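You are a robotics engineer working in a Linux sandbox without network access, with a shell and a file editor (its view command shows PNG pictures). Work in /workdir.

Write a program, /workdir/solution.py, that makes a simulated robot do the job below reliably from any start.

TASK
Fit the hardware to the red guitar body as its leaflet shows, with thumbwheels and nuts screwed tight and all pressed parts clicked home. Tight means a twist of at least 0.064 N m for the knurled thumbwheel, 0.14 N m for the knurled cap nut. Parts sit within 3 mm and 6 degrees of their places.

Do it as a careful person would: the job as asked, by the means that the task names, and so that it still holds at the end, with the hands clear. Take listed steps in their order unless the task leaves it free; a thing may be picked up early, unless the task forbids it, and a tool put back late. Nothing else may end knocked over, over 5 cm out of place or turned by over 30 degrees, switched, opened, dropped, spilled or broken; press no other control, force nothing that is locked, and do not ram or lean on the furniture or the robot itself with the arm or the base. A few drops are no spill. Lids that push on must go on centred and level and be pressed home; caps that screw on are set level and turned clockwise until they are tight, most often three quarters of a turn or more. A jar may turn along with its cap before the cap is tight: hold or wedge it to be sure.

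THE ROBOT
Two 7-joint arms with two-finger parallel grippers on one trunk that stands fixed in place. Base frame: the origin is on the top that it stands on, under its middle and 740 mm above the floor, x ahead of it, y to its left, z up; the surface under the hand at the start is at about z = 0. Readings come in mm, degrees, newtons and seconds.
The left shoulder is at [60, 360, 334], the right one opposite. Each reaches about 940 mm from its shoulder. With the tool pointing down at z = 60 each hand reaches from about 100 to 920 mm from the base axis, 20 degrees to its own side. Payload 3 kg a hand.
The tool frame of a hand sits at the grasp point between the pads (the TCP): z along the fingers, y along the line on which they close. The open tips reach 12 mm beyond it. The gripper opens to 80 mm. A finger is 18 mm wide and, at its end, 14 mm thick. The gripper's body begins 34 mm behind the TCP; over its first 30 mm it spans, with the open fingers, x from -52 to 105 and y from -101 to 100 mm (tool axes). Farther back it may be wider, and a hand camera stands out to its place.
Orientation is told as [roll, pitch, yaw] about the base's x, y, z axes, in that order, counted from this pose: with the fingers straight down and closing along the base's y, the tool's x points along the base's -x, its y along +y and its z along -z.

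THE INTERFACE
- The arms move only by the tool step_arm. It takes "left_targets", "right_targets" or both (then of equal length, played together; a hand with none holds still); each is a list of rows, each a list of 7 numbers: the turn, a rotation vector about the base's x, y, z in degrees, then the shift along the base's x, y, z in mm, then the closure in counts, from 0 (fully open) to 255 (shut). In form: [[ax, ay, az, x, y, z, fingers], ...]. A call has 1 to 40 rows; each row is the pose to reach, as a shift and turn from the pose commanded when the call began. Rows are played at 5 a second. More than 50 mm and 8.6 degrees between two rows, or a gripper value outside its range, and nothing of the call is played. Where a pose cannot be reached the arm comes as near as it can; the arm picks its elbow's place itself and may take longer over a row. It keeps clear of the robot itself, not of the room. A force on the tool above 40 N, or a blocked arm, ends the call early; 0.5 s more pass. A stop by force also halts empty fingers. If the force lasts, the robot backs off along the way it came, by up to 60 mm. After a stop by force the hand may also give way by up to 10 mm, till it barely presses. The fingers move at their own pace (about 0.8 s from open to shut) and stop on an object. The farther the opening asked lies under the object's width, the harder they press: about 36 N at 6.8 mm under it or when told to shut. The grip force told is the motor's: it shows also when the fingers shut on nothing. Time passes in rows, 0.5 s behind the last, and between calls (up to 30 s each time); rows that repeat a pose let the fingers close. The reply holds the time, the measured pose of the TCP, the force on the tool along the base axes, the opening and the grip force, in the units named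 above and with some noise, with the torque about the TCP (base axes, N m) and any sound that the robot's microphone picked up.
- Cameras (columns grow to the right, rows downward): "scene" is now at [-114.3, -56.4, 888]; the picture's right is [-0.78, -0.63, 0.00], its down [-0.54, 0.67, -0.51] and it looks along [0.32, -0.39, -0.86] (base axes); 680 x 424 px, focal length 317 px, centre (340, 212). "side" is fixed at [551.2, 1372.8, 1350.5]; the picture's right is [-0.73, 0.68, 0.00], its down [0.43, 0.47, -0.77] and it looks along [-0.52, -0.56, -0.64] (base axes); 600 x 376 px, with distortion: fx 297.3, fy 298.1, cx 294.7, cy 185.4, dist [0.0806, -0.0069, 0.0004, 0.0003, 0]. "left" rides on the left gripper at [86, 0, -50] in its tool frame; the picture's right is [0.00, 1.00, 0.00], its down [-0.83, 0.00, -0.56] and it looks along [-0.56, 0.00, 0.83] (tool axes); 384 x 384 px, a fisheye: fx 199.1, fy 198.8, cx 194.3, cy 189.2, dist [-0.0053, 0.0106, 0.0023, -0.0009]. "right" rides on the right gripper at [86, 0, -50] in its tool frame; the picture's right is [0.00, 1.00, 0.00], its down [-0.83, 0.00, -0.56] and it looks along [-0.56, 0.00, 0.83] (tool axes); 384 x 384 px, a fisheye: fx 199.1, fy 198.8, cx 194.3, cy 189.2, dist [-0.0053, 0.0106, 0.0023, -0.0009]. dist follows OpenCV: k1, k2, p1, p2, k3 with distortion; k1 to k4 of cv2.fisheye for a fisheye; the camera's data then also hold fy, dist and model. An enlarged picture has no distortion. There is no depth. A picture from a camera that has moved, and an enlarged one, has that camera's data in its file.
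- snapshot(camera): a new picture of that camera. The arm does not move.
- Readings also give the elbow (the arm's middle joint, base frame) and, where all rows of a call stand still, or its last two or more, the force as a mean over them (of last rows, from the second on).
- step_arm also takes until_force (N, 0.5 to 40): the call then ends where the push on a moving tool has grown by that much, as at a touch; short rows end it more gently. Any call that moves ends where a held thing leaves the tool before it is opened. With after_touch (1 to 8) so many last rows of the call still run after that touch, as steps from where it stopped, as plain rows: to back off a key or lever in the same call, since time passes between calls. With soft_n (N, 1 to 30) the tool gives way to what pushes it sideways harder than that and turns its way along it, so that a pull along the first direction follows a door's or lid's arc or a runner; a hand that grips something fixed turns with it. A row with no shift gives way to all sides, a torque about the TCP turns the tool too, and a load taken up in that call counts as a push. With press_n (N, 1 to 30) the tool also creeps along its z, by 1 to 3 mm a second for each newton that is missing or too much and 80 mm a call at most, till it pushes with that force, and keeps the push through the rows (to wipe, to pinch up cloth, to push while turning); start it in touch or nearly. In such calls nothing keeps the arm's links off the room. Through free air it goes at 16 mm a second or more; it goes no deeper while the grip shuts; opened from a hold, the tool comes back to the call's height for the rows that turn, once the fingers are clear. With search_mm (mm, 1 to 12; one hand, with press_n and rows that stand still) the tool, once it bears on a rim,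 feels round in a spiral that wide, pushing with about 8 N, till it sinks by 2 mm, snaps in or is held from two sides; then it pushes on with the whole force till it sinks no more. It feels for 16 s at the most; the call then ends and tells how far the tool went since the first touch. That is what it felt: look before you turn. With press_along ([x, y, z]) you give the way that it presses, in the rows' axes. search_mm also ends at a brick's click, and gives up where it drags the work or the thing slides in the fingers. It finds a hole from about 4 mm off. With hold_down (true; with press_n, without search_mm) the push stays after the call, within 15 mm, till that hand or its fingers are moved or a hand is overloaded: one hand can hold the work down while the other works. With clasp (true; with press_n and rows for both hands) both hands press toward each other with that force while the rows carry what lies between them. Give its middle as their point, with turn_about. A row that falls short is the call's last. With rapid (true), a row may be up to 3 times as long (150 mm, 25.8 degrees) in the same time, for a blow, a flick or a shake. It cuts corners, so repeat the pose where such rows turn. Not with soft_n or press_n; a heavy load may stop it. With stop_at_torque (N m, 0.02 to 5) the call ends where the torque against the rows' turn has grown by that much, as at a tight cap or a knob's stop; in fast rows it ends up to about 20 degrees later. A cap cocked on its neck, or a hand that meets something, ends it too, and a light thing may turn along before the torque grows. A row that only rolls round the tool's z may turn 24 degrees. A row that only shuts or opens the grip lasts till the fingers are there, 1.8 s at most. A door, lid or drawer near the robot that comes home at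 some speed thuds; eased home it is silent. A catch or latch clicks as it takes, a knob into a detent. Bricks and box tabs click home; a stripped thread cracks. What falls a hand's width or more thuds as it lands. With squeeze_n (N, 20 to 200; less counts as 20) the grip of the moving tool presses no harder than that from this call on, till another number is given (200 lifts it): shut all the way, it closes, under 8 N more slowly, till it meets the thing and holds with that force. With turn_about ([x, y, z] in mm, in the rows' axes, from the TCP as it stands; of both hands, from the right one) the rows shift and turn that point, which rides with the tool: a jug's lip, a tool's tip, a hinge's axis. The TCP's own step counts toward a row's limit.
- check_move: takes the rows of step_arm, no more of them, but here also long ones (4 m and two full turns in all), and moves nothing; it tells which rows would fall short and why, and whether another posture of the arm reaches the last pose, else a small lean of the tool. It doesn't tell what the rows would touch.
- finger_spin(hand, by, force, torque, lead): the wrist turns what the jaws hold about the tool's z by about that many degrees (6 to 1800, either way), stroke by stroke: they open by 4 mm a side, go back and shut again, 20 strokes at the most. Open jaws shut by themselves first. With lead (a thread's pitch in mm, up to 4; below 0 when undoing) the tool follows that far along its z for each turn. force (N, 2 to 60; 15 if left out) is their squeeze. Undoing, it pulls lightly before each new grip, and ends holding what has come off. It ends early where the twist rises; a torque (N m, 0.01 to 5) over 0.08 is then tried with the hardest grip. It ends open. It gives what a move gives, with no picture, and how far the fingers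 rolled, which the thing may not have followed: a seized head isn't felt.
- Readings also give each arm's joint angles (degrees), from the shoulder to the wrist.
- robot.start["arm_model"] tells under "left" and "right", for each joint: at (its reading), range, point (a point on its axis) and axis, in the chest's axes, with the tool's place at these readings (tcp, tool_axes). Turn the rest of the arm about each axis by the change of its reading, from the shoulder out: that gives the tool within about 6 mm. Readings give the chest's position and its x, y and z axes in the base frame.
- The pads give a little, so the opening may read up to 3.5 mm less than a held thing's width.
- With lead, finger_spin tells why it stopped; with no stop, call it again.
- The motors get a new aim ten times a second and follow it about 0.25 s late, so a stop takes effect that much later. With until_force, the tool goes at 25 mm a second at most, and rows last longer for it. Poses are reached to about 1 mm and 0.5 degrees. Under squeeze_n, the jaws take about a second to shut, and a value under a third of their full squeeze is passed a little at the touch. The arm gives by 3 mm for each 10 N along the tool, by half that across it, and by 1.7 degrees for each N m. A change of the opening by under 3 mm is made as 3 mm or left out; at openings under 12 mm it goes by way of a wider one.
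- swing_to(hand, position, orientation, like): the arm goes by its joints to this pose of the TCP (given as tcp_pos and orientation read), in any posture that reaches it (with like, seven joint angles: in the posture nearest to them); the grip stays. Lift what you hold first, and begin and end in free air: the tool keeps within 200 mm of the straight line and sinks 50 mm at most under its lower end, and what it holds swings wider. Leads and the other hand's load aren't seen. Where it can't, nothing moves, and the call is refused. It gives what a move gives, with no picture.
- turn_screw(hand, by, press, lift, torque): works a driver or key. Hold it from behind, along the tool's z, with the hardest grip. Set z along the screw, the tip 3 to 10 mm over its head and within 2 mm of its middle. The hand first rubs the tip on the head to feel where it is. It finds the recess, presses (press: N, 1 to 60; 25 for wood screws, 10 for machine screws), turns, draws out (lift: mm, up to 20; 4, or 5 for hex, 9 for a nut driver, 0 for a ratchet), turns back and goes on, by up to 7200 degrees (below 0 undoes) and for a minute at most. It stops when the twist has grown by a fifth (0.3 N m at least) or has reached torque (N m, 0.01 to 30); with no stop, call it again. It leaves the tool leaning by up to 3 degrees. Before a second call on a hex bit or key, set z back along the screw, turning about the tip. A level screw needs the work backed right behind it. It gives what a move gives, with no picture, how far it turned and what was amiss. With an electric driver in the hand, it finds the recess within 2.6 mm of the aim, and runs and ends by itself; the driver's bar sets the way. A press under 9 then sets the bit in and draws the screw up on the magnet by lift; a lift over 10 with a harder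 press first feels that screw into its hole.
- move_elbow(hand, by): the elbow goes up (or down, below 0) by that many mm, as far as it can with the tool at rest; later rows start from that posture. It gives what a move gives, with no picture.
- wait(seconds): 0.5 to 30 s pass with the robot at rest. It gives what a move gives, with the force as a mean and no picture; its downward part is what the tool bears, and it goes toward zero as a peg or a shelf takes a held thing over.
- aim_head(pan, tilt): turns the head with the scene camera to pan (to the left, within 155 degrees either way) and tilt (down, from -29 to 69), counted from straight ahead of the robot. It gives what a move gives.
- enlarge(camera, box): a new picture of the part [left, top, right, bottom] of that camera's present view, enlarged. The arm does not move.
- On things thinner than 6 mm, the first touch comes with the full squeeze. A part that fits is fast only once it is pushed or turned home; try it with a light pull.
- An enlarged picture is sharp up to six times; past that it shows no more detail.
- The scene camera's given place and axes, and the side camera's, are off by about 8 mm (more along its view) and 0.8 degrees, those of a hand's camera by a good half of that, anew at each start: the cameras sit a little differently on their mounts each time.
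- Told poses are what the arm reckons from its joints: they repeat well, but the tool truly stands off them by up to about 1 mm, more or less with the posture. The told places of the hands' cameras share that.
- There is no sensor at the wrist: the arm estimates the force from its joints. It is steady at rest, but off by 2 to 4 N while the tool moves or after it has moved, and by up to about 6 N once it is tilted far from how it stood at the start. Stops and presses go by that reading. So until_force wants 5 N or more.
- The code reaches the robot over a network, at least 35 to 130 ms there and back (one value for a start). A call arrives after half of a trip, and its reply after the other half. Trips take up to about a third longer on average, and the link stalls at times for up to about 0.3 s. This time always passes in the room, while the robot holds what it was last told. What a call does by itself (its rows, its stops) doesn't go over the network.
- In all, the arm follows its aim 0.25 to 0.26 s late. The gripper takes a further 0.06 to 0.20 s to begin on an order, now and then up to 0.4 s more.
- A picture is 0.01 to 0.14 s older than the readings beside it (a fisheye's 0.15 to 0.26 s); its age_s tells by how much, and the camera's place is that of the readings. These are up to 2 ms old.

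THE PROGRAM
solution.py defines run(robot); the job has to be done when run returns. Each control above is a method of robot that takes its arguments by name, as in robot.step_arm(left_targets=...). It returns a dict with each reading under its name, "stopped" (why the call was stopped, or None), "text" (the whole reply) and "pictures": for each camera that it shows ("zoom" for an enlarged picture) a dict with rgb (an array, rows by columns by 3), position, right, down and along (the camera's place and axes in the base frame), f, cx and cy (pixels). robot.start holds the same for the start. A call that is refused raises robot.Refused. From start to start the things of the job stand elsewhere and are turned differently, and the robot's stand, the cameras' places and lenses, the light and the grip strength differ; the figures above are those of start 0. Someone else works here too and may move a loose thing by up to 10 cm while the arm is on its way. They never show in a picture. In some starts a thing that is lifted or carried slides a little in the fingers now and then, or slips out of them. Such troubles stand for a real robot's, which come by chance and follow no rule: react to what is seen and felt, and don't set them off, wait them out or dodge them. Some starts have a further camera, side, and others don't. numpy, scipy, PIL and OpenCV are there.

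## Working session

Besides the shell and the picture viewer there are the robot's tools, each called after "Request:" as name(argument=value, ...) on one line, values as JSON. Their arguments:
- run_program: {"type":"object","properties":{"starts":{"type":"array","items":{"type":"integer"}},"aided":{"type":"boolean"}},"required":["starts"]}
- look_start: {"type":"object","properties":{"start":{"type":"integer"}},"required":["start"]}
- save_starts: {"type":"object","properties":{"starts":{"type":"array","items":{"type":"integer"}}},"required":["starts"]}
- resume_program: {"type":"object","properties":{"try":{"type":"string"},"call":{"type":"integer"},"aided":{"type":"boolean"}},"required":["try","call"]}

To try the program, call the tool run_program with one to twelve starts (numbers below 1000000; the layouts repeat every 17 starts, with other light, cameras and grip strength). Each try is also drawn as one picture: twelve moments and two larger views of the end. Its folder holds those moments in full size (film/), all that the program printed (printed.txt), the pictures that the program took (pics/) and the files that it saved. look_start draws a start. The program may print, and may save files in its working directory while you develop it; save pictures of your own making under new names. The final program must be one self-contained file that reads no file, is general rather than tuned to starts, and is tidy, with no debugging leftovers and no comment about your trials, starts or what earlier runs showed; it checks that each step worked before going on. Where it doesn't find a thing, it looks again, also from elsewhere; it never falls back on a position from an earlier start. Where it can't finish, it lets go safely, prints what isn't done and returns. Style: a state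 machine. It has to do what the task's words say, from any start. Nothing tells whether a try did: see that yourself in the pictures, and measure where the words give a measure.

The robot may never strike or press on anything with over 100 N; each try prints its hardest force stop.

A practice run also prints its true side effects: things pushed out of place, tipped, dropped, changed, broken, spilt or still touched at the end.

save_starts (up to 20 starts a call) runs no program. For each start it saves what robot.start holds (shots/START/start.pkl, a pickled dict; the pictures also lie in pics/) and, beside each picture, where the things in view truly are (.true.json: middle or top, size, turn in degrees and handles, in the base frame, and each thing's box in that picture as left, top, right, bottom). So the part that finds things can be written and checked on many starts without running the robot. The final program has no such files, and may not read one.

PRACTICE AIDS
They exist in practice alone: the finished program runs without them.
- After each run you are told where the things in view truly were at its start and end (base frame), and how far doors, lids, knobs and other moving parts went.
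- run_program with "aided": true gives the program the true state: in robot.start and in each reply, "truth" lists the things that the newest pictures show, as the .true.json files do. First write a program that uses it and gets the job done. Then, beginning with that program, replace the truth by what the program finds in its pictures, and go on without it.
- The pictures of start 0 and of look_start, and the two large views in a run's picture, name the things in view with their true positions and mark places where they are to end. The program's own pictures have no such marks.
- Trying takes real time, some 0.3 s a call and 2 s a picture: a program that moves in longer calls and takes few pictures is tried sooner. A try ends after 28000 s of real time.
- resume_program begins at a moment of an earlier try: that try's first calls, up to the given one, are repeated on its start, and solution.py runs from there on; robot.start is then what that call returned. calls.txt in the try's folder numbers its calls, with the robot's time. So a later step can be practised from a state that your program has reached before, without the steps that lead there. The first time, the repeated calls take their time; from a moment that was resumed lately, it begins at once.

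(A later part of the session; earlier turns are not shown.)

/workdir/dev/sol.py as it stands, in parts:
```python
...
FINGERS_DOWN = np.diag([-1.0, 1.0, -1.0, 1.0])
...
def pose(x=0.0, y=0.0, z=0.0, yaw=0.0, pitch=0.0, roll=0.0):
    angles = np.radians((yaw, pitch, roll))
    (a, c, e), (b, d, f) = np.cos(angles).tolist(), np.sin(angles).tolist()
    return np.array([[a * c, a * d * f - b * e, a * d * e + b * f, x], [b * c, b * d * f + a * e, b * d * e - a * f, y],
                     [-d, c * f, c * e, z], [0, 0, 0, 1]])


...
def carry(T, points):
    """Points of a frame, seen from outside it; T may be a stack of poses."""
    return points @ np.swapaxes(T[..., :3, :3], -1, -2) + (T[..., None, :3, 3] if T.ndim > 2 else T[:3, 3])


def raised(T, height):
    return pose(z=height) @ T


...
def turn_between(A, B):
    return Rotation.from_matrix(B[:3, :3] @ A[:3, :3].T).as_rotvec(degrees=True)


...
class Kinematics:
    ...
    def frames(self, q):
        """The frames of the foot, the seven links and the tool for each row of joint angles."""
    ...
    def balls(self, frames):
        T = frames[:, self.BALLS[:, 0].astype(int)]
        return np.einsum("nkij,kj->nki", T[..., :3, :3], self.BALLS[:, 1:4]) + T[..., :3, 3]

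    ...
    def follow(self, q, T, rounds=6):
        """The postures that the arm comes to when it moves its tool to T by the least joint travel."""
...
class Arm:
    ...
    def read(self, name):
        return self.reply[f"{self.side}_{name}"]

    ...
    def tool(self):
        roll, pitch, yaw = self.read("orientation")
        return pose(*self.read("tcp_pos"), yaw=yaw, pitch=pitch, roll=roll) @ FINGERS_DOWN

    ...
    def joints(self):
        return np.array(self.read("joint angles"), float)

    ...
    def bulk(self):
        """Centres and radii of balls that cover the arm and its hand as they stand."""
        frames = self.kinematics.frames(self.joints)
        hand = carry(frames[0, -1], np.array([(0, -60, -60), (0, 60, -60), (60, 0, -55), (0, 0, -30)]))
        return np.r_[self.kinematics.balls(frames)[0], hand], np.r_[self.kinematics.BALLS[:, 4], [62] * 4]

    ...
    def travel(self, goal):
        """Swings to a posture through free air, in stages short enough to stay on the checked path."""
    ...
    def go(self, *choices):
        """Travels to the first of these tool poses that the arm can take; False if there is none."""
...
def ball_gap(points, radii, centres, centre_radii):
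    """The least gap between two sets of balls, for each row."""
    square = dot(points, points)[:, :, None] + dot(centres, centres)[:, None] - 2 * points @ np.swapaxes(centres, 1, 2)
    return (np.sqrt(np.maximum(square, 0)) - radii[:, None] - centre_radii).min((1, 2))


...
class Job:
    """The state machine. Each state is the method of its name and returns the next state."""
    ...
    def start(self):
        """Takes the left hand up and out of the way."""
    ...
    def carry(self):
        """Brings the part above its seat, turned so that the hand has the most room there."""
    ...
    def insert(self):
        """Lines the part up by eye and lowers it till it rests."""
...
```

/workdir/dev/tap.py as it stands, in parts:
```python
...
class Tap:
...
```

```bash
cd /workdir && cat > dev/sl.sh <<'E'
#!/bin/bash
# short log: one line per seat
python3 - "$@" <<'P'
import sys,re
for d in sys.argv[1:]:
    print('=====',d); line=''
    for l in open('/workdir/runs/%s/log.txt'%d):
        l=l.rstrip()
        m=re.match(r'  \[(\d+) (\d+)s cpu\d+\] (\w+) ?(.*)',l)
        if m:
            n,t,s,x=m.groups()
            if s=='CHOOSE': 
                if line: print(line)
                line='%s/%ss'%(n,t)
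            elif s=='LOCATE': line+=' '+re.sub(r' q\[.*','',x).replace(' at ',' ').replace('. ',' ').replace('  ',' ')
            elif s in('SNAP','SCREW','RELEASE'): line+=' %s:%s'%(s[:3],x.replace(' snapped=False','').replace(' snapped=True','!'))
            elif s in('SEEK','SURVEY','RECOVER','SET_DOWN','NUDGE','PRESS','FINISH'): line+=' %s@%s'%(s,n)
        elif l.startswith('      #') or l.startswith('   stock'): pass
        elif l.startswith('Step'): line+=' OK'+l[l.index('fitted')+6:] if 'fitted' in l else l
        else: line+=' <<%s>>'%l[:200]
    print(line)
P
E
chmod +x dev/sl.sh; dev/sl.sh 023_start0 023_start3 023_start5 023_start7
```

```text
===== 023_start0
 SURVEY@31
112/156s tailpiece [ 150 -674  3.] right c125 square tilt0 <<LOCATE of the tailpiece: it does not look right from close by>> RECOVER@122 SEEK@124
137/198s tailpiece [ 109 -600  2.] right c248 square tilt0 REL:h0.5 OK (+0.6 mm, 0.87).
182/258s thumbwheel [ 294 -750  3.] right c37 square tilt0 SCR:h4.3 OK (+0.7 mm, 0.79).
243/426s thumbwheel [ 591 -740  1.] right c349 relay tilt4 SET_DOWN@265
273/467s thumbwheel [ 319 -797  0.] right c31 square tilt0 SCR:h3.2 OK (+0.9 mm, 0.83).
352/668s bridge [ 194 -527  1.] right c474 relay tilt11 <<LOCATE of the bridge: the move fell short: out of reach>> RECOVER@360 SEEK@363
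378/701s bridge [ 193 -527  2.] right c468 relay tilt11 SET_DOWN@396
406/745s bridge [ 94 -722  0.] right c51 square tilt0 REL:h-0.1 OK (+0.5 mm, 0.78).
445/787s cap nut [ 618 -132  -1.] right c32 square tilt0 SCR:h6.3 OK (-0.6 mm, 0.69).
545/1045s cap nut [ 421 -278  -0.] right c337 relay tilt2 SET_DOWN@566
575/1085s cap nut [274 -77  0.] right c43 square tilt0 SCR:h4.8 OK (+2.8 mm, 0.70).
672/1359s battery [ 187 -374  2.] right c1057 push[ 6 22 -0.] tilt11 NUDGE@682 SEEK@689
704/1401s battery [ 187 -374  3.] right c1064 push[-11 20 -0.] tilt7 NUDGE@714 SEEK@721
736/1446s battery [ 187 -374  3.] right c1019 push[ 6 22 -0.] tilt11 NUDGE@746 SEEK@753
768/1490s battery [ 184 -374  3.] right c1035 push[ 6 22 -0.] tilt11 NUDGE@778 SEEK@790
805/1541s battery [ 183 -373  3.] right c1054 push[12 20 -0.] tilt12 NUDGE@815 SEEK@822
837/1585s battery [ 183 -373  2.] right c1040 push[ 6 22 -0.] tilt12 NUDGE@847 SEEK@858
873/1633s battery [ 180 -373  3.] right c1110 push[ 6 22 -0.] tilt12 NUDGE@883 SEEK@895
910/1683s battery [ 180 -373  3.] right c1170 push[12 20 -0.] tilt9 NUDGE@920 SEEK@932
947/1731s battery [ 180 -373  3.] right c1061 push[ 6 22 -0.] tilt14 NUDGE@957 SEEK@969
984/1780s battery [ 180 -373  3.] right c1078 push[20 11 -0.] tilt6 NUDGE@994 <<NUDGE of the battery: the hand did not get down to it>> RECOVER@1003 SEEK@1005
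1020/1827s battery [ 180 -373  2.] right c1059 push[-11 20 -0.] tilt11 NUDGE@1030 SEEK@1041
1056/1875s black pickup [ 212 -177  2.] right c239 square tilt0 REL:h-0.9 OK (-3.2 mm, 0.94).
1107/1940s gold pickup [141 -47 -8.] right c233 square tilt0 REL:h-3.3 OK (-1.0 mm, 1.01).
1161/2014s pickup ring [ 419 -165  16.] right c32 square tilt0 REL:h5.3 PRESS@1203 OK (+0.3 mm, 1.17).
1224/2089s pickup ring [406 -82 15.] right c34 square tilt0 REL:h6.4 PRESS@1257 OK (+0.0 mm, 1.19).
1278/2152s toggle switch [ 409 -766  0.] right c39 square tilt0 SNA:h1.0 REL:h-0.8! OK (-0.4 mm, 0.64).
1327/2210s output jack [ 233 -722  2.] right c41 square tilt0 SNA:h3.6 REL:h-1.0! OK (+0.2 mm, 0.60).
1374/2268s control panel [ 285 -891  2.] right c107 square tilt0 SNA:h2.2 REL:h-0.3! OK (+0.1 mm, 0.79).
1415/2315s switch cap [ 465 -819  20.] right c52 square tilt0 SNA:h-0.3! REL:h-0.3! OK (+0.8 mm, 0.74).
1451/2356s knob [ 290 -693  -0.] right c39 square tilt0 SNA:h1.6 REL:h0.3! OK (+0.2 mm, 0.81).
1497/2411s knob [ 516 -829  -0.] right c59 square tilt0 SNA:h0.8 REL:h-0.3! OK (+0.3 mm, 0.86).
1543/2464s knob [ 624 -857  0.] right c181 square tilt0 SNA:h2.0 REL:h-1.5! OK (+1.2 mm, 0.87).
1592/2524s knob [ 225 -632  0.] right c217 square tilt0 SNA:h1.4 REL:h-1.0! OK (+2.7 mm, 0.82).
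1639/2583s FINISH@1639 <<Not done: battery, pickguard>>
===== 023_start3
 SURVEY@31
109/140s tailpiece [ 156 -602  1.] right c220 square tilt0 REL:h0.3 OK (-0.1 mm, 0.99).
153/206s thumbwheel [ 408 -629  -0.] right c30 square tilt0 SCR:h3.6 OK (+0.0 mm, 0.89).
224/379s thumbwheel [ 501 -565  0.] right c1110 push[16 16 -0.] tilt15 NUDGE@233 SEEK@242
256/422s thumbwheel [ 504 -561  0.] right c1078 push[16 16 -0.] tilt25 NUDGE@265 SEEK@272
288/468s thumbwheel [ 507 -559  0.] right c1136 push[20 11 -0.] tilt25 <<LOCATE of the thumbwheel: it does not look right from close by>> RECOVER@296 SEEK@298
311/499s thumbwheel [ 507 -559  0.] right c1108 push[16 16 -0.] tilt25 NUDGE@321 SEEK@333
348/550s thumbwheel [ 508 -558  1.] right c1249 push[20 11 -0.] tilt25 NUDGE@357 SEEK@364
379/600s thumbwheel [ 511 -556  -0.] right c1177 push[16 16 -0.] tilt16 <<LOCATE of the thumbwheel: it does not look right from close by>> RECOVER@387 SEEK@389
402/630s thumbwheel [ 511 -556  0.] right c1311 push[16 16 -0.] tilt16 NUDGE@411 SEEK@423
438/679s thumbwheel [ 517 -550  0.] right c1122 push[12 20 -0.] tilt16 NUDGE@447 SEEK@459
474/732s <<CHOOSE of the thumbwheel: the hand cannot get at it>> RECOVER@474 SEEK@475
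488/754s cap nut [572  1  0.] right c35 square tilt0 <<CARRY of the cap nut: the swing was stopped: stopped (right hand): the held thing left the tool; the commanded pose is now the measured one>> RECOVER@512 SEEK@514
527/804s cap nut [653 -81  0.] right c373 relay tilt10 SET_DOWN@544
552/836s cap nut [620 -22  0.] right c37 square tilt0 SCR:h6.6 OK (-0.1 mm, 0.83).
646/1094s cap nut [ 438 -180  -1.] right c404 relay tilt2 SET_DOWN@668
676/1127s cap nut [605 -22  0.] right c16 square tilt0 SCR:h5.6 OK (+1.8 mm, 0.82).
837/1458s battery [ 184 -398  0.] right c1031 push[-16 -16 -0.] tilt5 NUDGE@847 SEEK@856
871/1498s battery [ 179 -393  -0.] right c1051 push[-12 -20 -0.] tilt13 NUDGE@881 SEEK@893
908/1545s <<CHOOSE of the battery: the hand cannot get at it>> RECOVER@908 SEEK@909
922/1564s battery [ 177 -392  -1.] right c1106 push[-12 -20 -0.] tilt10 NUDGE@932 SEEK@944
959/1612s battery [ 177 -392  -0.] right c1050 push[-12 -20 -0.] tilt12 NUDGE@969 SEEK@976
991/1654s <<CHOOSE of the battery: the hand cannot get at it>> RECOVER@991 SEEK@992
1005/1670s black pickup [ 201 -203  0.] right c461 relay tilt11 <<PICK of the black pickup: the move fell short: stopped in row 4 (right hand): the held thing left the tool; the commanded pose is now the measured one>> RECOVER@1027 SEEK@1030
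1045/1718s black pickup [ 202 -204  0.] right c476 relay tilt23 SET_DOWN@1066
1075/1757s black pickup [605 -7  0.] right c60 square tilt0 REL:h-2.1 OK (-3.0 mm, 0.95).
1119/1801s gold pickup [246 21  2.] right c70 square tilt0 REL:h-1.5 OK (-1.6 mm, 1.04).
1165/1855s pickup ring [382 -66 14.] right c30 square tilt0 REL:h6.3 PRESS@1197 OK (+0.1 mm, 1.30).
1216/1909s pickup ring [364 16 13.] right c37 square tilt0 REL:h6.3 PRESS@1254 OK (+0.2 mm, 1.21).
1268/1966s toggle switch [ 532 -633  1.] right c59 square tilt0 SNA:h1.8 REL:h0.5! OK (-0.1 mm, 0.63).
1310/2014s output jack [ 361 -605  1.] right c314 relay tilt1 SET_DOWN@1330
1338/2048s output jack [ 125 -712  0.] right c52 square tilt0 SNA:h0.6! REL:h0.6! OK (+0.6 mm, 0.68).
1382/2096s control panel [ 320 -760  1.] right c42 square tilt0 SNA:h0.6 REL:h-0.8! OK (-0.4 mm, 0.73).
1428/2150s switch cap [ 471 -774  21.] right c86 square tilt0 SNA:h0.4! REL:h0.4! OK (+2.5 mm, 0.79).
1476/2200s knob [ 549 -700  1.] right c34 square tilt0 SNA:h0.3 REL:h-0.9! OK (+1.0 mm, 0.97).
1523/2255s knob [ 593 -665  1.] right c73 square tilt0 SNA:h1.8 REL:h-0.1! OK (+0.5 mm, 0.85).
1569/2307s knob [ 626 -763  2.] right c147 square tilt0 SNA:h1.3 REL:h-1.1! OK (+0.2 mm, 0.84).
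1622/2368s knob [ 343 -807  0.] right c398 relay tilt13 SET_DOWN@1640
1648/2399s knob [ 575 -727  0.] right c39 square tilt0 SNA:h4.1! REL:h4.1! OK (+0.1 mm, 0.89).
1692/2448s FINISH@1692 <<Not done: thumbwheel, bridge, battery, pickguard>>
===== 023_start5
 SURVEY@30
110/141s tailpiece [ 186 -602  -0.] right c220 square tilt0 <<LOCATE of the tailpiece: it does not look right from close by>> RECOVER@123 SEEK@125
141/194s tailpiece [ 268 -596  0.] right c114 square tilt0 REL:h0.3 OK (-0.2 mm, 0.97).
183/241s thumbwheel [ 521 -536  1.] right c49 square tilt0 SCR:h3.8 OK (+0.1 mm, 0.91).
253/423s thumbwheel [ 210 -316  1.] right c710 push[-11 -42 -0.] tilt6 <<LOCATE of the thumbwheel: the move fell short: out of reach>> RECOVER@261 SEEK@264
279/455s thumbwheel [ 210 -316  1.] right c496 relay tilt3 <<LOCATE of the thumbwheel: the move fell short: out of reach>> RECOVER@287 SEEK@290
305/489s thumbwheel [ 210 -316  1.] right c680 push[ -6 -22 -0.] tilt11 NUDGE@315 SEEK@327
343/537s thumbwheel [ 210 -334  0.] right c671 push[-12 -20 -0.] tilt5 <<LOCATE of the thumbwheel: the move fell short: out of reach>> RECOVER@351 SEEK@354
369/573s thumbwheel [ 210 -334  0.] right c679 push[-12 -20 -0.] tilt3 <<LOCATE of the thumbwheel: it does not look right from close by>> RECOVER@379 SEEK@381
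396/611s thumbwheel [ 210 -334  0.] right c674 push[ 0 23 -0.] tilt15 <<LOCATE of the thumbwheel: the move fell short: out of reach>> RECOVER@405 SEEK@408
424/648s thumbwheel [ 210 -334  0.] right c667 push[ -6 -22 -0.] tilt8 <<LOCATE of the thumbwheel: it does not look right from close by>> RECOVER@434 SEEK@436
451/686s thumbwheel [ 210 -334  -0.] right c774 push[ 0 23 -0.] tilt11 <<LOCATE of the thumbwheel: the move fell short: out of reach>> RECOVER@459 SEEK@462
478/722s thumbwheel [ 210 -334  -0.] right c1097 push[ 6 -22 -0.] tilt13 NUDGE@488 SEEK@495
511/766s thumbwheel [ 210 -334  0.] right c656 push[ -6 -22 -0.] tilt2 <<LOCATE of the thumbwheel: the move fell short: out of reach>> RECOVER@519 SEEK@522
537/802s thumbwheel [ 210 -334  -0.] right c1015 push[-11 -42 -0.] tilt14 NUDGE@548 SEEK@555
571/847s cap nut [556 -16  0.] right c355 relay tilt12 SET_DOWN@593
601/887s cap nut [560 78  0.] right c24 square tilt0 SCR:h6.6 OK (-0.2 mm, 0.73).
695/1148s <<CHOOSE of the cap nut: the hand cannot get at it>> RECOVER@695 SEEK@697
710/1164s <<CHOOSE of the cap nut: the hand cannot get at it>> RECOVER@710 SEEK@711
725/1184s <<CHOOSE of the cap nut: the hand cannot get at it>> RECOVER@725 SEEK@726
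741/1216s battery [178 -63  0.] right c159 square tilt0 REL:h6.7 OK (-0.5 mm, 1.02).
790/1271s black pickup [403 199  0.] right c73 square tilt0 REL:h-1.3 OK (-2.4 mm, 0.95).
831/1316s gold pickup [154 94 -1.] right c115 square tilt0 REL:h-1.5 OK (-1.2 mm, 1.00).
885/1372s pickguard [434 -8 15.] right c852 push[22 -6 -0.] tilt0 NUDGE@893 SEEK@900
913/1408s pickguard [440 10 14.] right c855 push[-16 16 -0.] tilt3 NUDGE@921 SEEK@933
946/1450s pickguard [433  7 14.] right c860 push[ 6 -22 -0.] tilt0 NUDGE@955 SEEK@964
977/1491s pickguard [448 13 14.] right c859 push[-11 20 -0.] tilt2 NUDGE@986 SEEK@998
1011/1536s pickguard [442 10 14.] right c863 push[-23  0 -0.] tilt0 NUDGE@1019 SEEK@1028
1041/1572s pickguard [447 -8 14.] right c850 push[-6 22 -0.] tilt4 NUDGE@1049 SEEK@1061
1074/1612s pickguard [447 -8 15.] right c854 push[ 0 23 -0.] tilt0 NUDGE@1082 SEEK@1089
1102/1650s pickguard [431 -12 14.] right c861 push[ 16 -16 -0.] tilt0 NUDGE@1111 SEEK@1120
1133/1689s pickguard [439 -6 15.] right c858 push[ 12 -20 -0.] tilt0 NUDGE@1142 SEEK@1154
1167/1733s pickguard [447  4 14.] right c849 push[-22  6 -0.] tilt0 NUDGE@1175 SEEK@1187
1201/1779s pickguard [453 -12 14.] right c859 push[ 0 23 -0.] tilt2 NUDGE@1210 SEEK@1222
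1235/1824s pickup ring [345 49 14.] right c42 square tilt0 REL:h5.8 PRESS@1270 OK (+0.0 mm, 1.30).
1291/1887s pickup ring [332 -34 14.] right c33 square tilt0 REL:h6.2 PRESS@1329 OK (+0.2 mm, 1.24).
1349/1952s toggle switch [ 599 -600  1.] right c42 square tilt0 SNA:h1.2 REL:h-0.0! OK (+0.3 mm, 0.61).
1389/1998s output jack [ 536 -682  1.] right c61 square tilt0 SNA:h-1.0! REL:h-1.0! OK (-0.3 mm, 0.66).
1429/2044s control panel [ 298 -666  0.] right c56 square tilt0 SNA:h0.8 REL:h-0.4! OK (+0.3 mm, 0.74).
1478/2101s switch cap [ 448 -626  22.] right c58 square tilt0 SNA:h1.5 REL:h0.0! OK (+1.5 mm, 0.73).
1516/2144s knob [ 505 -577  2.] right c25 square tilt0 SNA:h-0.2! REL:h-0.2! OK (+0.5 mm, 0.91).
1567/2200s knob [ 346 -564  1.] right c88 square tilt0 SNA:h1.4 REL:h-1.0! OK (+0.5 mm, 0.87).
1620/2263s knob [ 312 -519  0.] right c180 square tilt0 SNA:h-0.7! REL:h-0.7! OK (+0.5 mm, 1.01).
1666/2318s knob [ 255 -477  1.] right c487 relay tilt11 SET_DOWN@1686
1697/2361s knob [ 335 -597  0.] right c37 square tilt0 SNA:h1.3 REL:h-0.0! OK (+0.3 mm, 0.84).
1739/2409s FINISH@1739 <<Not done: thumbwheel, bridge, cap nut, pickguard>>
===== 023_start7
 SURVEY@30
108/147s tailpiece [ 127 -620  -0.] right c221 square tilt0 REL:h1.2 OK (-0.1 mm, 0.97).
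158/221s thumbwheel [ 184 -778  1.] right c62 square tilt0 SCR:h4.1 OK (+0.3 mm, 0.82).
220/400s thumbwheel [ 657 -649  0.] right c533 relay tilt28 SET_DOWN@242
252/441s thumbwheel [ 261 -653  0.] right c52 square tilt0 SCR:h2.6 OK (+0.2 mm, 0.90).
372/690s bridge [ 198 -422  -1.] right c1032 push[42 11 -0.] tilt9 <<LOCATE of the bridge: it does not look right from close by>> RECOVER@381 SEEK@383
398/723s bridge [ 199 -422  -1.] right c995 push[22 6 -0.] tilt6 NUDGE@408 SEEK@420
435/773s bridge [ 202 -405  -0.] right c1030 push[37 21 -0.] tilt6 NUDGE@445 <<NUDGE of the bridge: the move fell short: out of reach>> RECOVER@452 <<RECOVER of the bridge: the move fell short: out of reach>> RECOVER@455 <<RECOVER of the bridge: the move fell short: out of reach>> RECOVER@458 <<RECOVER of the bridge: the move fell short: out of reach>> RECOVER@461 <<RECOVER of the bridge: the move fell short: out of reach>> RECOVER@464 <<RECOVER of the bridge: the move fell short: out of reach>> RECOVER@467 <<RECOVER of the bridge: the move fell short: out of reach>> RECOVER@470 <<RECOVER of the bridge: the move fell short: out of reach>> RECOVER@473 <<RECOVER of the bridge: the move fell short: out of reach>> RECOVER@476 <<RECOVER of the bridge: the move fell short: out of reach>> RECOVER@479 <<RECOVER of the bridge: the move fell short: out of reach>> RECOVER@482 <<RECOVER of the bridge: the move fell short: out of reach>> RECOVER@485 <<RECOVER of the bridge: the move fell short: out of reach>> RECOVER@488 <<RECOVER of the bridge: the move fell short: out of reach>> RECOVER@491 <<RECOVER of the bridge: the move fell short: out of reach>> RECOVER@494 <<RECOVER of the bridge: the move fell short: out of reach>> RECOVER@497 <<RECOVER of the bridge: the move fell short: out of reach>> RECOVER@500 <<RECOVER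 of the bridge: the move fell short: out of reach>> RECOVER@503 <<RECOVER of the bridge: the move fell short: out of reach>> FINISH@506 <<Not done: bridge, cap nut, cap nut, battery, black pickup, gold pickup, pickguard, pickup ring, pickup ring, toggle switch, output jack, control panel, switch cap, knob, knob, knob, knob>> <<FINISH of the bridge: the move fell short: out of reach>>
```

View /workdir/runs/023_start0/film.png

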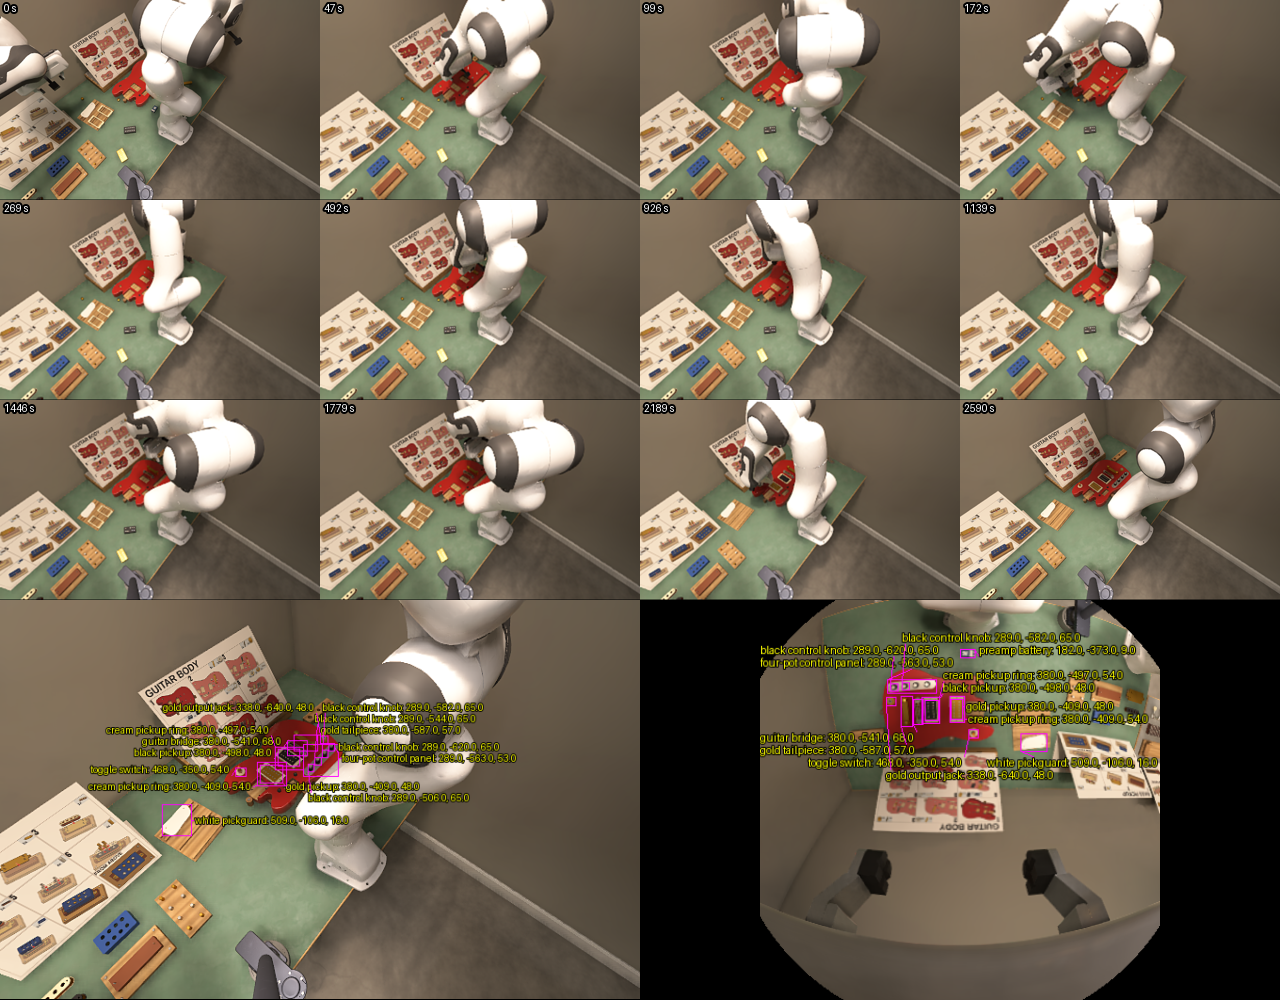

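```bash
cd /workdir
ls runs/023_start0 | grep -v '^o0\|^o1\|^s0\|^s1'; ls runs/023_start0/film; sed -n '/^672 /,/^704 /p' runs/023_start0/tap.txt | cut -c1-260
```

```text
calls.txt
film
film.png
log.txt
pics
printed.txt
solution.py
tap.txt
00_0s.png
01_47s.png
02_99s.png
03_172s.png
04_269s.png
05_492s.png
06_926s.png
07_1139s.png
08_1446s.png
09_1779s.png
10_2189s.png
11_2590s.png
672 1359s step_arm right=1x[0.0, 0.0, 0.0, 0.0, 0.0, 24.7, 32.0] -> [338.8, -586.7, 140.3] F[-1.0, 1.1, 0.2] gap69.8 q[-7, -11, -35, 163, -14, 26, -4] 
== CHOOSE
== LOCATE
673 1363s swing_to like=[9.1, -10.8, -30.1, 165.5, 40.6, 7.9, 14.5] -> [417.1, -517.2, 158.1] F[-1.5, 0.9, -1.7] gap69.8 q[9, -11, -30, 166, 40, 8, 15] 
674 1365s swing_to like=[25.4, -11.0, -25.1, 167.8, 95.1, -10.5, 33.3] -> [370.0, -465.3, 147.8] F[-1.1, 1.4, -0.2] gap69.8 q[27, -11, -27, 168, 96, -11, 33] 
675 1367s swing_to like=[41.8, -11.2, -20.1, 170.1, 149.7, -28.9, 52.0] -> [218.8, -378.3, 140.6] F[-1.2, -0.2, 1.4] gap69.8 q[43, -11, -21, 170, 149, -29, 52] 
676 1368s wait seconds=0.5 -> [218.9, -378.3, 140.5] F[-1.1, -0.2, 1.3] gap69.8 q[43, -11, -22, 170, 150, -29, 52] 
677 1370s step_arm right=1x[0, 0, 0, 0, 0, 0, 255] -> [218.9, -378.3, 140.5] F[-1.2, -0.3, 1.4] gap0.0 q[43, -11, -22, 170, 150, -29, 52] 
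678 1371s wait seconds=0.5 -> [218.9, -378.3, 140.5] F[-1.2, -0.2, 1.3] gap0.0 q[43, -11, -22, 170, 150, -29, 52] 
679 enlarge camera=right box=[128, 149, 201, 222] 
680 1373s step_arm right=3x[0.0, -0.2, 1.6, 2.6, 0.4, -86.9, 255.0] -> [220.7, -378.7, 53.1] F[-2.0, -0.5, 1.4] gap0.0 q[59, 13, -25, 172, 132, -5, 83] 
681 1374s wait seconds=0.5 -> [221.2, -378.4, 53.5] F[-1.9, -0.6, 1.2] gap0.0 q[60, 13, -26, 172, 132, -5, 83] 
682 enlarge camera=right box=[128, 201, 222, 295] 
== NUDGE
683 1375s step_arm right=1x[0.1, 0.1, 0.3, -0.6, 0.6, -7.3, 255.0] -> [220.5, -377.6, 46.0] F[-1.4, 0.2, 1.4] gap0.0 q[63, 16, -28, 171, 133, -3, 83] 
684 1376s wait seconds=0.5 -> [220.6, -377.5, 46.1] F[-1.5, 0.3, 1.4] gap0.0 q[63, 16, -28, 171, 133, -3, 83] 
685 1378s step_arm right=3x[0.1, 0.1, 0.2, -0.0, -0.3, -29.9, 255.0] until_force=10 -> [220.7, -377.7, 15.8] F[0.3, 0.3, 1.0] gap0.0 q[66, 26, -29, 168, 137, 6, 81] 
686 1379s wait seconds=0.5 -> [220.6, -377.8, 16.0] F[0.2, 0.3, 0.9] gap0.0 q[66, 26, -29, 168, 137, 6, 81] 
687 1380s step_arm right=5x[0.0, 0.0, 0.0, -22.9, 2.5, 0.0, 255.0] until_force=12 -> [214.0, -377.5, 15.9] F[1.6, 0.8, 0.7] gap0.0 q[67, 26, -29, 169, 139, 6, 81] 
688 1381s step_arm right=1x[0.0, 0.0, 0.0, 2.0, -0.2, -0.0, 255.0] -> [216.1, -377.1, 15.7] F[1.2, 0.7, 0.9] gap0.0 q[67, 26, -29, 169, 138, 6, 81] 
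689 1383s step_arm right=5x[0.0, 0.0, 0.0, 0.0, 0.0, 124.3, 255.0] -> [215.7, -377.0, 140.8] F[0.3, 0.9, 2.1] gap0.0 q[48, -13, -25, 171, 148, -30, 53] 
== SEEK
690 1385s step_arm right=1x[0, 0, 0, 0, 0, 0, 0] -> [215.8, -377.0, 140.5] F[0.3, 1.1, 2.2] gap80.0 q[48, -13, -25, 171, 148, -30, 53] 
691 1387s swing_to like=[31.4, -26.1, -17.0, 169.0, 97.8, 11.0, 34.8] -> [413.2, -290.3, 207.3] F[0.2, -0.3, -2.5] gap80.0 q[30, -26, -16, 169, 98, 12, 35] 
692 1389s swing_to like=[14.8, -39.6, -9.1, 166.9, 48.0, 51.5, 16.4] -> [376.1, -232.1, 292.1] F[2.2, 1.8, -1.1] gap80.0 q[14, -40, -9, 167, 48, 52, 16] 
693 1391s swing_to like=[-1.9, -53.0, -1.1, 164.9, -1.8, 92.1, -2.0] -> [240.8, -374.0, 298.9] F[0.9, 1.8, 3.9] gap80.0 q[-2, -53, -1, 165, -2, 92, -2] 
694 1392s wait seconds=0.5 -> [240.8, -374.0, 298.8] F[1.0, 1.9, 4.0] gap80.0 q[-2, -53, -1, 165, -2, 92, -2] 
695 enlarge camera=right box=[122, 85, 262, 225] 
696 1394s swing_to like=[-4.7, -47.1, -2.5, 161.9, -4.3, 89.1, -5.0] -> [262.1, -396.7, 299.0] F[-0.4, 0.5, 2.7] gap80.0 q[-5, -47, -3, 162, -4, 89, -5] 
697 1395s wait seconds=0.5 -> [262.0, -396.6, 299.0] F[-0.5, 0.6, 3.0] gap80.0 q[-5, -47, -3, 162, -4, 89, -5] 
698 enlarge camera=right box=[121, 86, 261, 226] 
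699 1396s swing_to like=[19.6, -41.4, 4.5, 158.8, 11.9, 85.1, 19.0] -> [262.0, -231.2, 298.7] F[0.6, 0.8, 3.3] gap80.0 q[19, -41, 5, 159, 12, 85, 19] 
700 1398s wait seconds=0.5 -> [262.0, -231.6, 298.7] F[0.6, 0.9, 3.4] gap80.0 q[19, -41, 5, 159, 12, 85, 19] 
701 enlarge camera=right box=[121, 85, 261, 225] 
702 1400s swing_to like=[-25.6, -34.3, -8.9, 154.1, -17.7, 81.2, -26.0] -> [261.8, -557.3, 299.0] F[-0.3, 0.2, 3.4] gap80.0 q[-25, -34, -10, 154, -18, 81, -26] 
703 1401s wait seconds=0.5 -> [262.1, -557.0, 299.0] F[-0.2, 0.2, 3.5] gap80.0 q[-25, -34, -9, 154, -18, 81, -26] 
704 enlarge camera=right box=[122, 86, 261, 225] 
```

```bash
cd /workdir && sed -n '/^224 /,/^243 /p' runs/023_start3/tap.txt | cut -c1-250; echo; sed -n '/^445 /,/^456 /p' runs/023_start7/tap.txt | cut -c1-250; echo; sed -n '/^253 /,/^262 /p' runs/023_start5/tap.txt | cut -c1-250; grep -h "force" runs/023_start*/tap.txt | grep -i "stopped" | grep -v "until_force\|finger_spin" | cut -c1-330; cat dev/fake.py
```

```text
224 379s step_arm right=2x[0.0, 0.0, 0.0, 0.0, 0.0, 37.5, 32.0] -> [417.5, -441.9, 140.5] F[0.2, 0.1, 0.3] gap69.7 q[12, -9, -27, 162, -7, 26, 40] 
== CHOOSE
== LOCATE
225 385s swing_to like=[-22.8, 1.4, -0.8, 149.1, 3.1, 34.1, -78.2] -> [447.7, -526.5, 140.9] F[1.0, 0.7, -0.5] gap69.7 q[0, 2, -24, 149, 4, 34, -79] 
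226 389s swing_to like=[-58.0, 11.4, 25.7, 136.4, 13.4, 42.0, -197.0] -> [478.0, -588.1, 139.9] F[0.3, -0.3, -2.5] gap69.7 q[-57, 11, 25, 136, 14, 42, -197] 
227 390s wait seconds=0.5 -> [477.9, -588.0, 139.8] F[0.3, -0.3, -2.5] gap69.7 q[-57, 11, 25, 136, 14, 42, -197] 
228 391s step_arm right=1x[0, 0, 0, 0, 0, 0, 255] -> [477.9, -588.0, 139.8] F[0.4, -0.3, -2.5] gap0.0 q[-57, 11, 25, 136, 14, 42, -197] 
229 392s wait seconds=0.5 -> [478.0, -588.0, 139.8] F[0.3, -0.3, -2.5] gap0.0 q[-57, 11, 25, 136, 14, 42, -197] 
230 enlarge camera=right box=[164, 104, 228, 168] 
231 393s step_arm right=3x[-0.0, 0.1, 0.2, 0.2, -0.3, -86.4, 255.0] -> [478.8, -588.9, 53.7] F[0.7, 1.0, -0.2] gap0.0 q[-55, 24, 22, 135, 9, 31, -196] 
232 394s wait seconds=0.5 -> [478.5, -588.5, 53.9] F[0.7, 1.0, -0.5] gap0.0 q[-55, 24, 22, 135, 9, 31, -196] 
233 enlarge camera=right box=[131, 159, 196, 224] 
== NUDGE
234 395s step_arm right=1x[-0.1, -0.0, -0.3, -0.4, 0.6, -5.8, 255.0] -> [477.8, -587.6, 47.7] F[-0.4, 1.4, 0.0] gap0.0 q[-54, 25, 22, 135, 9, 29, -196] 
235 396s wait seconds=0.5 -> [477.8, -587.9, 48.0] F[-0.4, 1.4, 0.0] gap0.0 q[-54, 25, 22, 135, 9, 29, -196] 
236 397s step_arm right=1x[0.3, -0.2, 0.1, 0.3, -0.0, 0.1, 255.0] -> [477.7, -588.3, 48.0] F[-0.2, 1.3, -0.1] gap0.0 q[-55, 25, 22, 135, 9, 30, -196] 
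237 398s wait seconds=0.5 -> [477.8, -588.1, 48.0] F[-0.2, 1.3, -0.1] gap0.0 q[-55, 25, 22, 135, 9, 30, -196] 
238 400s step_arm right=3x[-0.1, -0.0, 0.2, 0.3, 0.2, -29.9, 255.0] until_force=10 -> [479.0, -587.5, 17.7] F[0.1, 0.4, -1.1] gap0.0 q[-54, 30, 21, 134, 8, 26, -196] 
239 401s wait seconds=0.5 -> [479.0, -587.6, 17.9] F[0.1, 0.4, -1.2] gap0.0 q[-54, 30, 21, 134, 8, 26, -196] 
240 403s step_arm right=5x[0.0, 0.0, 0.0, 16.3, 16.3, 0.0, 255.0] until_force=12 -> [491.6, -574.7, 18.3] F[1.1, -1.4, -0.3] gap0.0 q[-52, 31, 21, 133, 7, 26, -194] stopped in row 5: the force on the tool passed its limit at 40 N (the readings are fr
241 403s step_arm right=1x[0.0, 0.0, 0.0, -1.4, -1.4, -0.0, 255.0] -> [490.7, -576.6, 18.6] F[1.4, -1.1, -0.1] gap0.0 q[-52, 31, 21, 133, 7, 26, -194] 
242 405s step_arm right=5x[0.0, 0.0, 0.0, 0.0, 0.0, 121.4, 255.0] -> [490.3, -576.7, 140.4] F[0.7, 0.5, -1.8] gap0.0 q[-57, 12, 27, 136, 13, 42, -195] 
== SEEK
243 406s step_arm right=1x[0, 0, 0, 0, 0, 0, 0] -> [490.4, -576.7, 140.1] F[0.6, 0.5, -1.8] gap79.8 q[-57, 12, 27, 136, 13, 42, -195] 

445 enlarge camera=right box=[39, 136, 210, 307] 
== NUDGE
446 794s step_arm right=1x[0.1, -0.1, 0.1, 0.4, -0.6, -5.0, 255.0] -> [205.2, -463.6, 44.6] F[2.4, 0.9, 2.6] gap0.0 q[23, 12, -31, 169, 144, 1, 25] 
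447 795s wait seconds=0.5 -> [205.3, -463.5, 44.7] F[2.3, 0.9, 2.6] gap0.0 q[23, 12, -31, 169, 144, 1, 25] 
448 797s step_arm right=3x[0.1, -0.1, 0.1, -0.3, 0.2, -29.7, 255.0] until_force=10 -> [205.0, -463.5, 15.2] F[2.3, 0.2, 3.6] gap0.0 q[23, 22, -30, 167, 146, 8, 25] 
449 798s wait seconds=0.5 -> [205.0, -463.5, 15.3] F[2.3, 0.2, 3.6] gap0.0 q[23, 22, -30, 167, 146, 8, 25] 
450 801s step_arm right=9x[0.0, 0.0, 0.0, -3.3, 42.9, -0.0, 255.0] until_force=12 -> [202.2, -424.1, 15.2] F[1.4, -1.4, 0.4] gap0.0 q[30, 21, -26, 168, 154, 7, 27] 
451 802s step_arm right=1x[0.0, 0.0, 0.0, 0.2, -2.0, 0.0, 255.0] -> [202.1, -425.7, 15.2] F[1.4, -0.1, 0.8] gap0.0 q[29, 21, -26, 168, 154, 7, 27] 
452 803s step_arm right=5x[0.0, 0.0, 0.0, 0.0, 0.0, 124.8, 255.0] -> [202.0, -425.0, 41.9] F[1.4, -0.7, 0.0] gap0.0 q[25, 13, -28, 168, 160, 0, 13] 
== RECOVER
453 804s wait seconds=0.5 -> [202.5, -425.5, 41.8] F[0.9, -0.8, 0.3] gap0.0 q[24, 13, -27, 168, 160, 0, 14] 
454 805s step_arm right=1x[0, 0, 0, 0, 0, 0, 255] -> [202.5, -425.5, 41.8] F[0.8, -0.9, 0.3] gap0.0 q[24, 13, -27, 168, 160, 0, 14] 
455 806s step_arm right=4x[0.0, 0.0, 0.0, 0.0, 0.0, 98.2, 255.0] -> [202.5, -425.5, 41.8] F[0.9, -0.9, 0.3] gap0.0 q[24, 13, -27, 168, 160, 0, 14] 
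== RECOVER
456 807s wait seconds=0.5 -> [202.5, -425.5, 41.8] F[0.8, -0.8, 0.3] gap0.0 q[24, 13, -27, 168, 160, 0, 14] 

253 423s step_arm right=2x[0.0, 0.0, 0.0, 0.0, 0.0, 38.5, 32.0] -> [416.8, -341.7, 139.9] F[0.4, -2.0, -1.6] gap69.7 q[27, -10, -26, 164, -11, 25, 61] 
== CHOOSE
== LOCATE
254 427s swing_to like=[15.3, -12.9, -10.0, 166.2, -60.6, 9.4, 46.7] -> [430.9, -270.9, 171.8] F[0.3, -1.0, -1.2] gap69.7 q[15, -13, -9, 166, -60, 10, 46] 
255 429s swing_to like=[4.0, -15.8, 6.3, 168.3, -110.2, -6.2, 32.9] -> [338.1, -210.6, 162.4] F[0.6, -1.3, 0.6] gap69.7 q[6, -16, 4, 169, -108, -6, 30] 
256 431s swing_to like=[-7.4, -18.6, 22.5, 170.5, -159.9, -21.9, 19.0] -> [218.1, -288.1, 140.1] F[-0.4, -0.6, -0.4] gap69.7 q[-10, -19, 24, 171, -157, -22, 15] 
257 432s wait seconds=0.5 -> [218.3, -288.0, 140.0] F[-0.3, -0.5, -0.3] gap69.7 q[-10, -19, 24, 171, -157, -22, 15] 
258 433s step_arm right=1x[0, 0, 0, 0, 0, 0, 255] -> [218.3, -288.0, 140.0] F[-0.4, -0.6, -0.3] gap0.0 q[-10, -19, 24, 171, -157, -22, 15] 
259 434s wait seconds=0.5 -> [218.3, -288.0, 140.0] F[-0.4, -0.6, -0.3] gap0.0 q[-10, -19, 24, 171, -157, -22, 15] 
260 enlarge camera=right box=[200, 131, 264, 195] 
261 436s step_arm right=3x[-0.2, 0.1, 0.1, -0.1, -0.8, -89.0, 255.0] -> [217.6, -288.1, 111.8] F[-1.1, -1.4, -0.7] gap0.0 q[-11, -12, 25, 171, -157, -14, 14] 
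== RECOVER
262 437s wait seconds=0.5 -> [217.6, -288.1, 111.8] F[-1.0, -1.6, -0.8] gap0.0 q[-11, -12, 25, 171, -157, -14, 14] 
1155 2009s step_arm right=1x[0, 0, 0, 0, 0, 0, 121] -> [383.2, -408.7, 61.8] F[0.7, 1.1, 1.8] gap45.6 q[-7, 6, -1, 168, 0, 7, -189] stopped in row 1: the force on the tool passed its limit at 40 N (the readings are from after the stop)
1407 2306s step_arm right=8x[0, 0, 0, 0, 0, 0, 255] press_n=20 -> [287.3, -562.9, 66.4] F[1.5, -1.7, -7.7] gap43.3 q[16, 4, -50, 171, 28, 7, -61] heard: snap / stopped in row 2: the force on the tool passed its limit at 48 N (the readings are from after the stop)
1421 2036s step_arm right=5x[0, 0, 0, 0, 0, 0, 255] press_n=12 search_mm=4 -> [337.9, -440.0, 64.0] F[-1.7, 0.6, 5.8] gap15.2 q[-126, -5, 122, 172, 42, 8, 89] the right tool went since the first touch: [-0.2, -0.2, -9.5] / heard: snap / stopped in row 5: the force on the tool passed its limit at 64 N (the readings are from after
# kinematic stand-in for planning tests
import pickle,numpy as np
from sol import *
class Fake:
    class Refused(Exception): pass
    def __init__(s,n):
        s.start=pickle.load(open(f'/workdir/shots/{n}/start.pkl','rb')); s.st=dict(s.start); s.n=0
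    def swing_to(s,hand,position,orientation,like):
        s.st=dict(s.st); s.st[hand+'_tcp_pos']=position; s.st[hand+'_orientation']=orientation; s.st[hand+'_joint angles']=like; s.n+=1
        return s.st
def arms(r):
    room=Room(); R=Arm(r,'right',room); L=Arm(r,'left',room); R.other=L; L.other=R
    return room,R,L
```

```bash
cd /workdir && cat > solution.py <<'E'
import sys; sys.path.insert(0,'/workdir/dev')
from harness import *
def run(robot):
    tap=Tap(robot,False); job=Job(tap); R,L=job.arms; job.room.guitar=pose(380,-497,50)
    job.start()
    for park in ([0,-45,0,95,0,90,0],):
        R.travel(np.array(park,float)); print('parked',R.joints,R.tool[:3,3],R.read('elbow'))
        robot.snapshot(camera='scene')
        T0=pose(260,-374,140,yaw=90)@FINGERS_DOWN
        print(L.go(T0),L.joints)
        robot.snapshot(camera='scene')
        for yaw in (90,45,0,-45,135):
          for y in (-374,-450,-300):
            out=[]
            for x in (200,185,170,155,140):
                T=pose(x,y,15,yaw=yaw)@FINGERS_DOWN; A=pose(260,y,140,yaw=yaw)@FINGERS_DOWN; B=raised(T,125)
                rows=[np.r_[turn_between(L.tool,X),X[:3,3]-L.tool[:3,3],0].tolist() for X in (A,B,T)]
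                txt=robot.check_move(left_targets=rows)['text']
                q=L.joints[None]
                for X in (A,B,T): q,ok=L.kinematics.follow(q,X,20)
                fr=L.kinematics.frames(q); balls=L.kinematics.balls(fr); o,orad=R.bulk()
                g1=ball_gap(balls,L.kinematics.BALLS[:,4],o[None],orad)[0]; hand=carry(fr[:,-1],L.skin); g2=ball_gap(hand,np.zeros(len(L.skin)),o[None],orad)[0]
                out.append('%d:%.0f/%.0f %s'%(x,g1,g2,txt if (yaw,y)==(90,-374) and x in(200,140) else 'ok' if 'short' not in txt and 'fall' not in txt else 'NO'+''.join(re.findall(r'row[s]? [\d, and]+',txt)[:2])))
            print(yaw,y,' | '.join(out))
E
```

```text
(no output)
```

Request:
run_program(starts=[0])

```text
start 0: the program crashed; ended at 23 s after 16 calls; force stops 0; side effects: none; picture: runs/024_start0/film.png
truly, at the start (base frame, mm): gold pickup middle [143.0, -46.0, 10.0], turned 72.0 degrees; black pickup middle [213.0, -177.0, 10.0], turned 136.0 degrees; preamp battery middle [189.0, -374.0, 9.0], turned 98.0 degrees; guitar bridge middle [194.0, -528.0, 8.0], turned 47.0 degrees; gold tailpiece middle [151.0, -675.0, 7.0], turned 139.0 degrees; cream pickup ring middle [408.0, -82.0, 18.0], turned -81.0 degrees; cream pickup ring middle [421.0, -164.0, 18.0], turned -81.0 degrees; white pickguard middle [509.0, -106.0, 16.0], turned -81.0 degrees; four-pot control panel middle [287.0, -892.0, 15.0], turned 169.0 degrees; black control knob middle [226.0, -633.0, 9.0], turned -38.0 degrees; black control knob middle [291.0, -691.0, 9.0], turned 130.0 degrees; black control knob middle [517.0, -830.0, 9.0], turned -83.0 degrees; toggle switch middle [410.0, -766.0, 19.0], turned -3.0 degrees; orange switch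 cap middle [466.0, -819.0, 31.0], turned -91.0 degrees; gold output jack middle [233.0, -723.0, 13.0], turned 173.0 degrees; knurled thumbwheel middle [295.0, -751.0, 4.0], turned 135.0 degrees
truly, at the end (base frame, mm): gold pickup middle [143.0, -46.0, 10.0], turned 72.0 degrees; black pickup middle [213.0, -177.0, 10.0], turned 136.0 degrees; preamp battery middle [189.0, -374.0, 9.0], turned 98.0 degrees; guitar bridge middle [194.0, -528.0, 8.0], turned 47.0 degrees; gold tailpiece middle [151.0, -675.0, 7.0], turned 139.0 degrees; cream pickup ring middle [408.0, -82.0, 18.0], turned -81.0 degrees; cream pickup ring middle [421.0, -164.0, 18.0], turned -81.0 degrees; white pickguard middle [509.0, -106.0, 16.0], turned -81.0 degrees; four-pot control panel middle [287.0, -892.0, 15.0], turned 169.0 degrees; black control knob middle [625.0, -858.0, 9.0], turned 149.0 degrees; black control knob middle [291.0, -691.0, 9.0], turned 130.0 degrees; black control knob middle [517.0, -830.0, 9.0], turned -83.0 degrees; toggle switch middle [410.0, -766.0, 19.0], turned -3.0 degrees; orange switch cap middle [466.0, -819.0, 31.0], turned -91.0 degrees; knurled cap nut middle [422.0, -278.0, 8.0], turned -79.0 degrees; knurled thumbwheel middle [592.0, -740.0, 4.0], turned -166.0 degrees
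parked [  0.  -44.8   0.   94.8   0.1  90.2  -0.1] [ 336.9 -359.6  823.9] [-103.9, -359.8, 616.0]
Traceback (most recent call last):
  File "solution.py", line 10, in run
    print(L.go(T0),L.joints)
          ~~~~^^^^
  File "/workdir/dev/sol.py", line 1067, in go
    self.travel(posture)
    ~~~~~~~~~~~^^^^^^^^^
  File "/workdir/dev/sol.py", line 1060, in travel
    raise Setback(f"the {self.side} arm cannot swing there")
sol.Setback: the left arm cannot swing there
```

```bash
cd /workdir && cat runs/024_start0/tap.txt | cut -c1-420 | head -50
```

```text
1 1s step_arm left=4x[0.0, 0.0, 0.0, -80.6, 0.0, 57.5, 0.0] -> [399.8, -64.6, 420.3] F[2.1, -1.0, 1.0] gap80.0 q[6, -5, 44, 109, 3, 74, 49] 
2 4s swing_to like=[-28.3, -22.4, 22.3, 127.4, 1.7, 74.3, 23.4] -> [499.7, 399.4, 418.5] F[-0.2, 0.0, 1.2] gap80.0 q[-28, -22, 22, 127, 2, 74, 23] 
3 6s swing_to like=[-62.1, -40.0, 0.1, 145.4, 0.1, 74.6, -2.0] -> [220.4, 660.3, 399.4] F[-0.2, -0.2, 1.8] gap80.0 q[-60, -40, -1, 145, -1, 75, -1] 
4 8s wait seconds=0.5 -> [68.9, -779.3, 321.6] F[0.1, 0.0, 0.7] gap80.0 q[-86, -21, -3, 143, -1, 59, -88] 
5 10s swing_to like=[-42.8, -33.2, -1.5, 118.9, -0.6, 74.4, -43.9] -> [362.8, -659.7, 590.3] F[-1.0, 0.6, -1.0] gap80.0 q[-42, -33, -2, 119, -1, 75, -43] 
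6 12s swing_to like=[0.0, -45.0, 0.0, 95.0, 0.0, 90.0, 0.0] -> [336.5, -359.3, 824.1] F[-1.9, 0.4, -3.9] gap80.0 q[0, -45, 0, 95, 0, 90, 0] 
7 13s wait seconds=0.5 -> [336.9, -359.6, 823.9] F[-1.8, 0.6, -3.9] gap80.0 q[0, -45, 0, 95, 0, 90, 0] 
8 15s swing_to like=[-19.6, -24.7, 7.5, 123.5, -3.1, 70.3, -53.8] -> [509.5, 461.8, 490.3] F[0.8, -0.4, 0.4] gap80.0 q[-19, -25, 7, 124, -3, 70, -53] 
9 18s swing_to like=[21.0, -9.4, 16.3, 101.7, -5.3, 66.0, -106.4] -> [521.7, 16.3, 564.0] F[0.6, -1.2, 0.2] gap80.0 q[19, -10, 18, 102, -5, 66, -107] 
10 20s swing_to like=[42.1, 21.8, 17.1, 84.9, -10.7, 63.7, -147.2] -> [462.8, -221.3, 386.1] F[-0.1, -0.8, 1.6] gap80.0 q[42, 22, 18, 85, -11, 64, -147] 
   REFUSED swing_to like=[63.1, 53.0, 17.8, 68.0, -16.2, 61.3, -188.0]: it found no way there; nothing moved
11 22s swing_to like=[52.4, 37.4, 17.7, 76.5, -13.4, 62.5, -167.6] -> [376.1, -315.2, 269.0] F[-0.3, -0.3, 1.1] gap80.0 q[50, 38, 20, 76, -15, 63, -167] 
   REFUSED swing_to like=[63.1, 53.0, 17.8, 68.0, -16.2, 61.3, -188.0]: it found no way there; nothing moved
12 23s swing_to like=[56.8, 45.4, 19.1, 72.3, -15.7, 62.1, -177.5] -> [322.3, -349.2, 205.8] F[-1.2, 0.7, 0.7] gap80.0 q[56, 46, 21, 72, -17, 63, -177] 
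   REFUSED swing_to like=[63.1, 53.0, 17.8, 68.0, -16.2, 61.3, -188.0]: it found no way there; nothing moved
```

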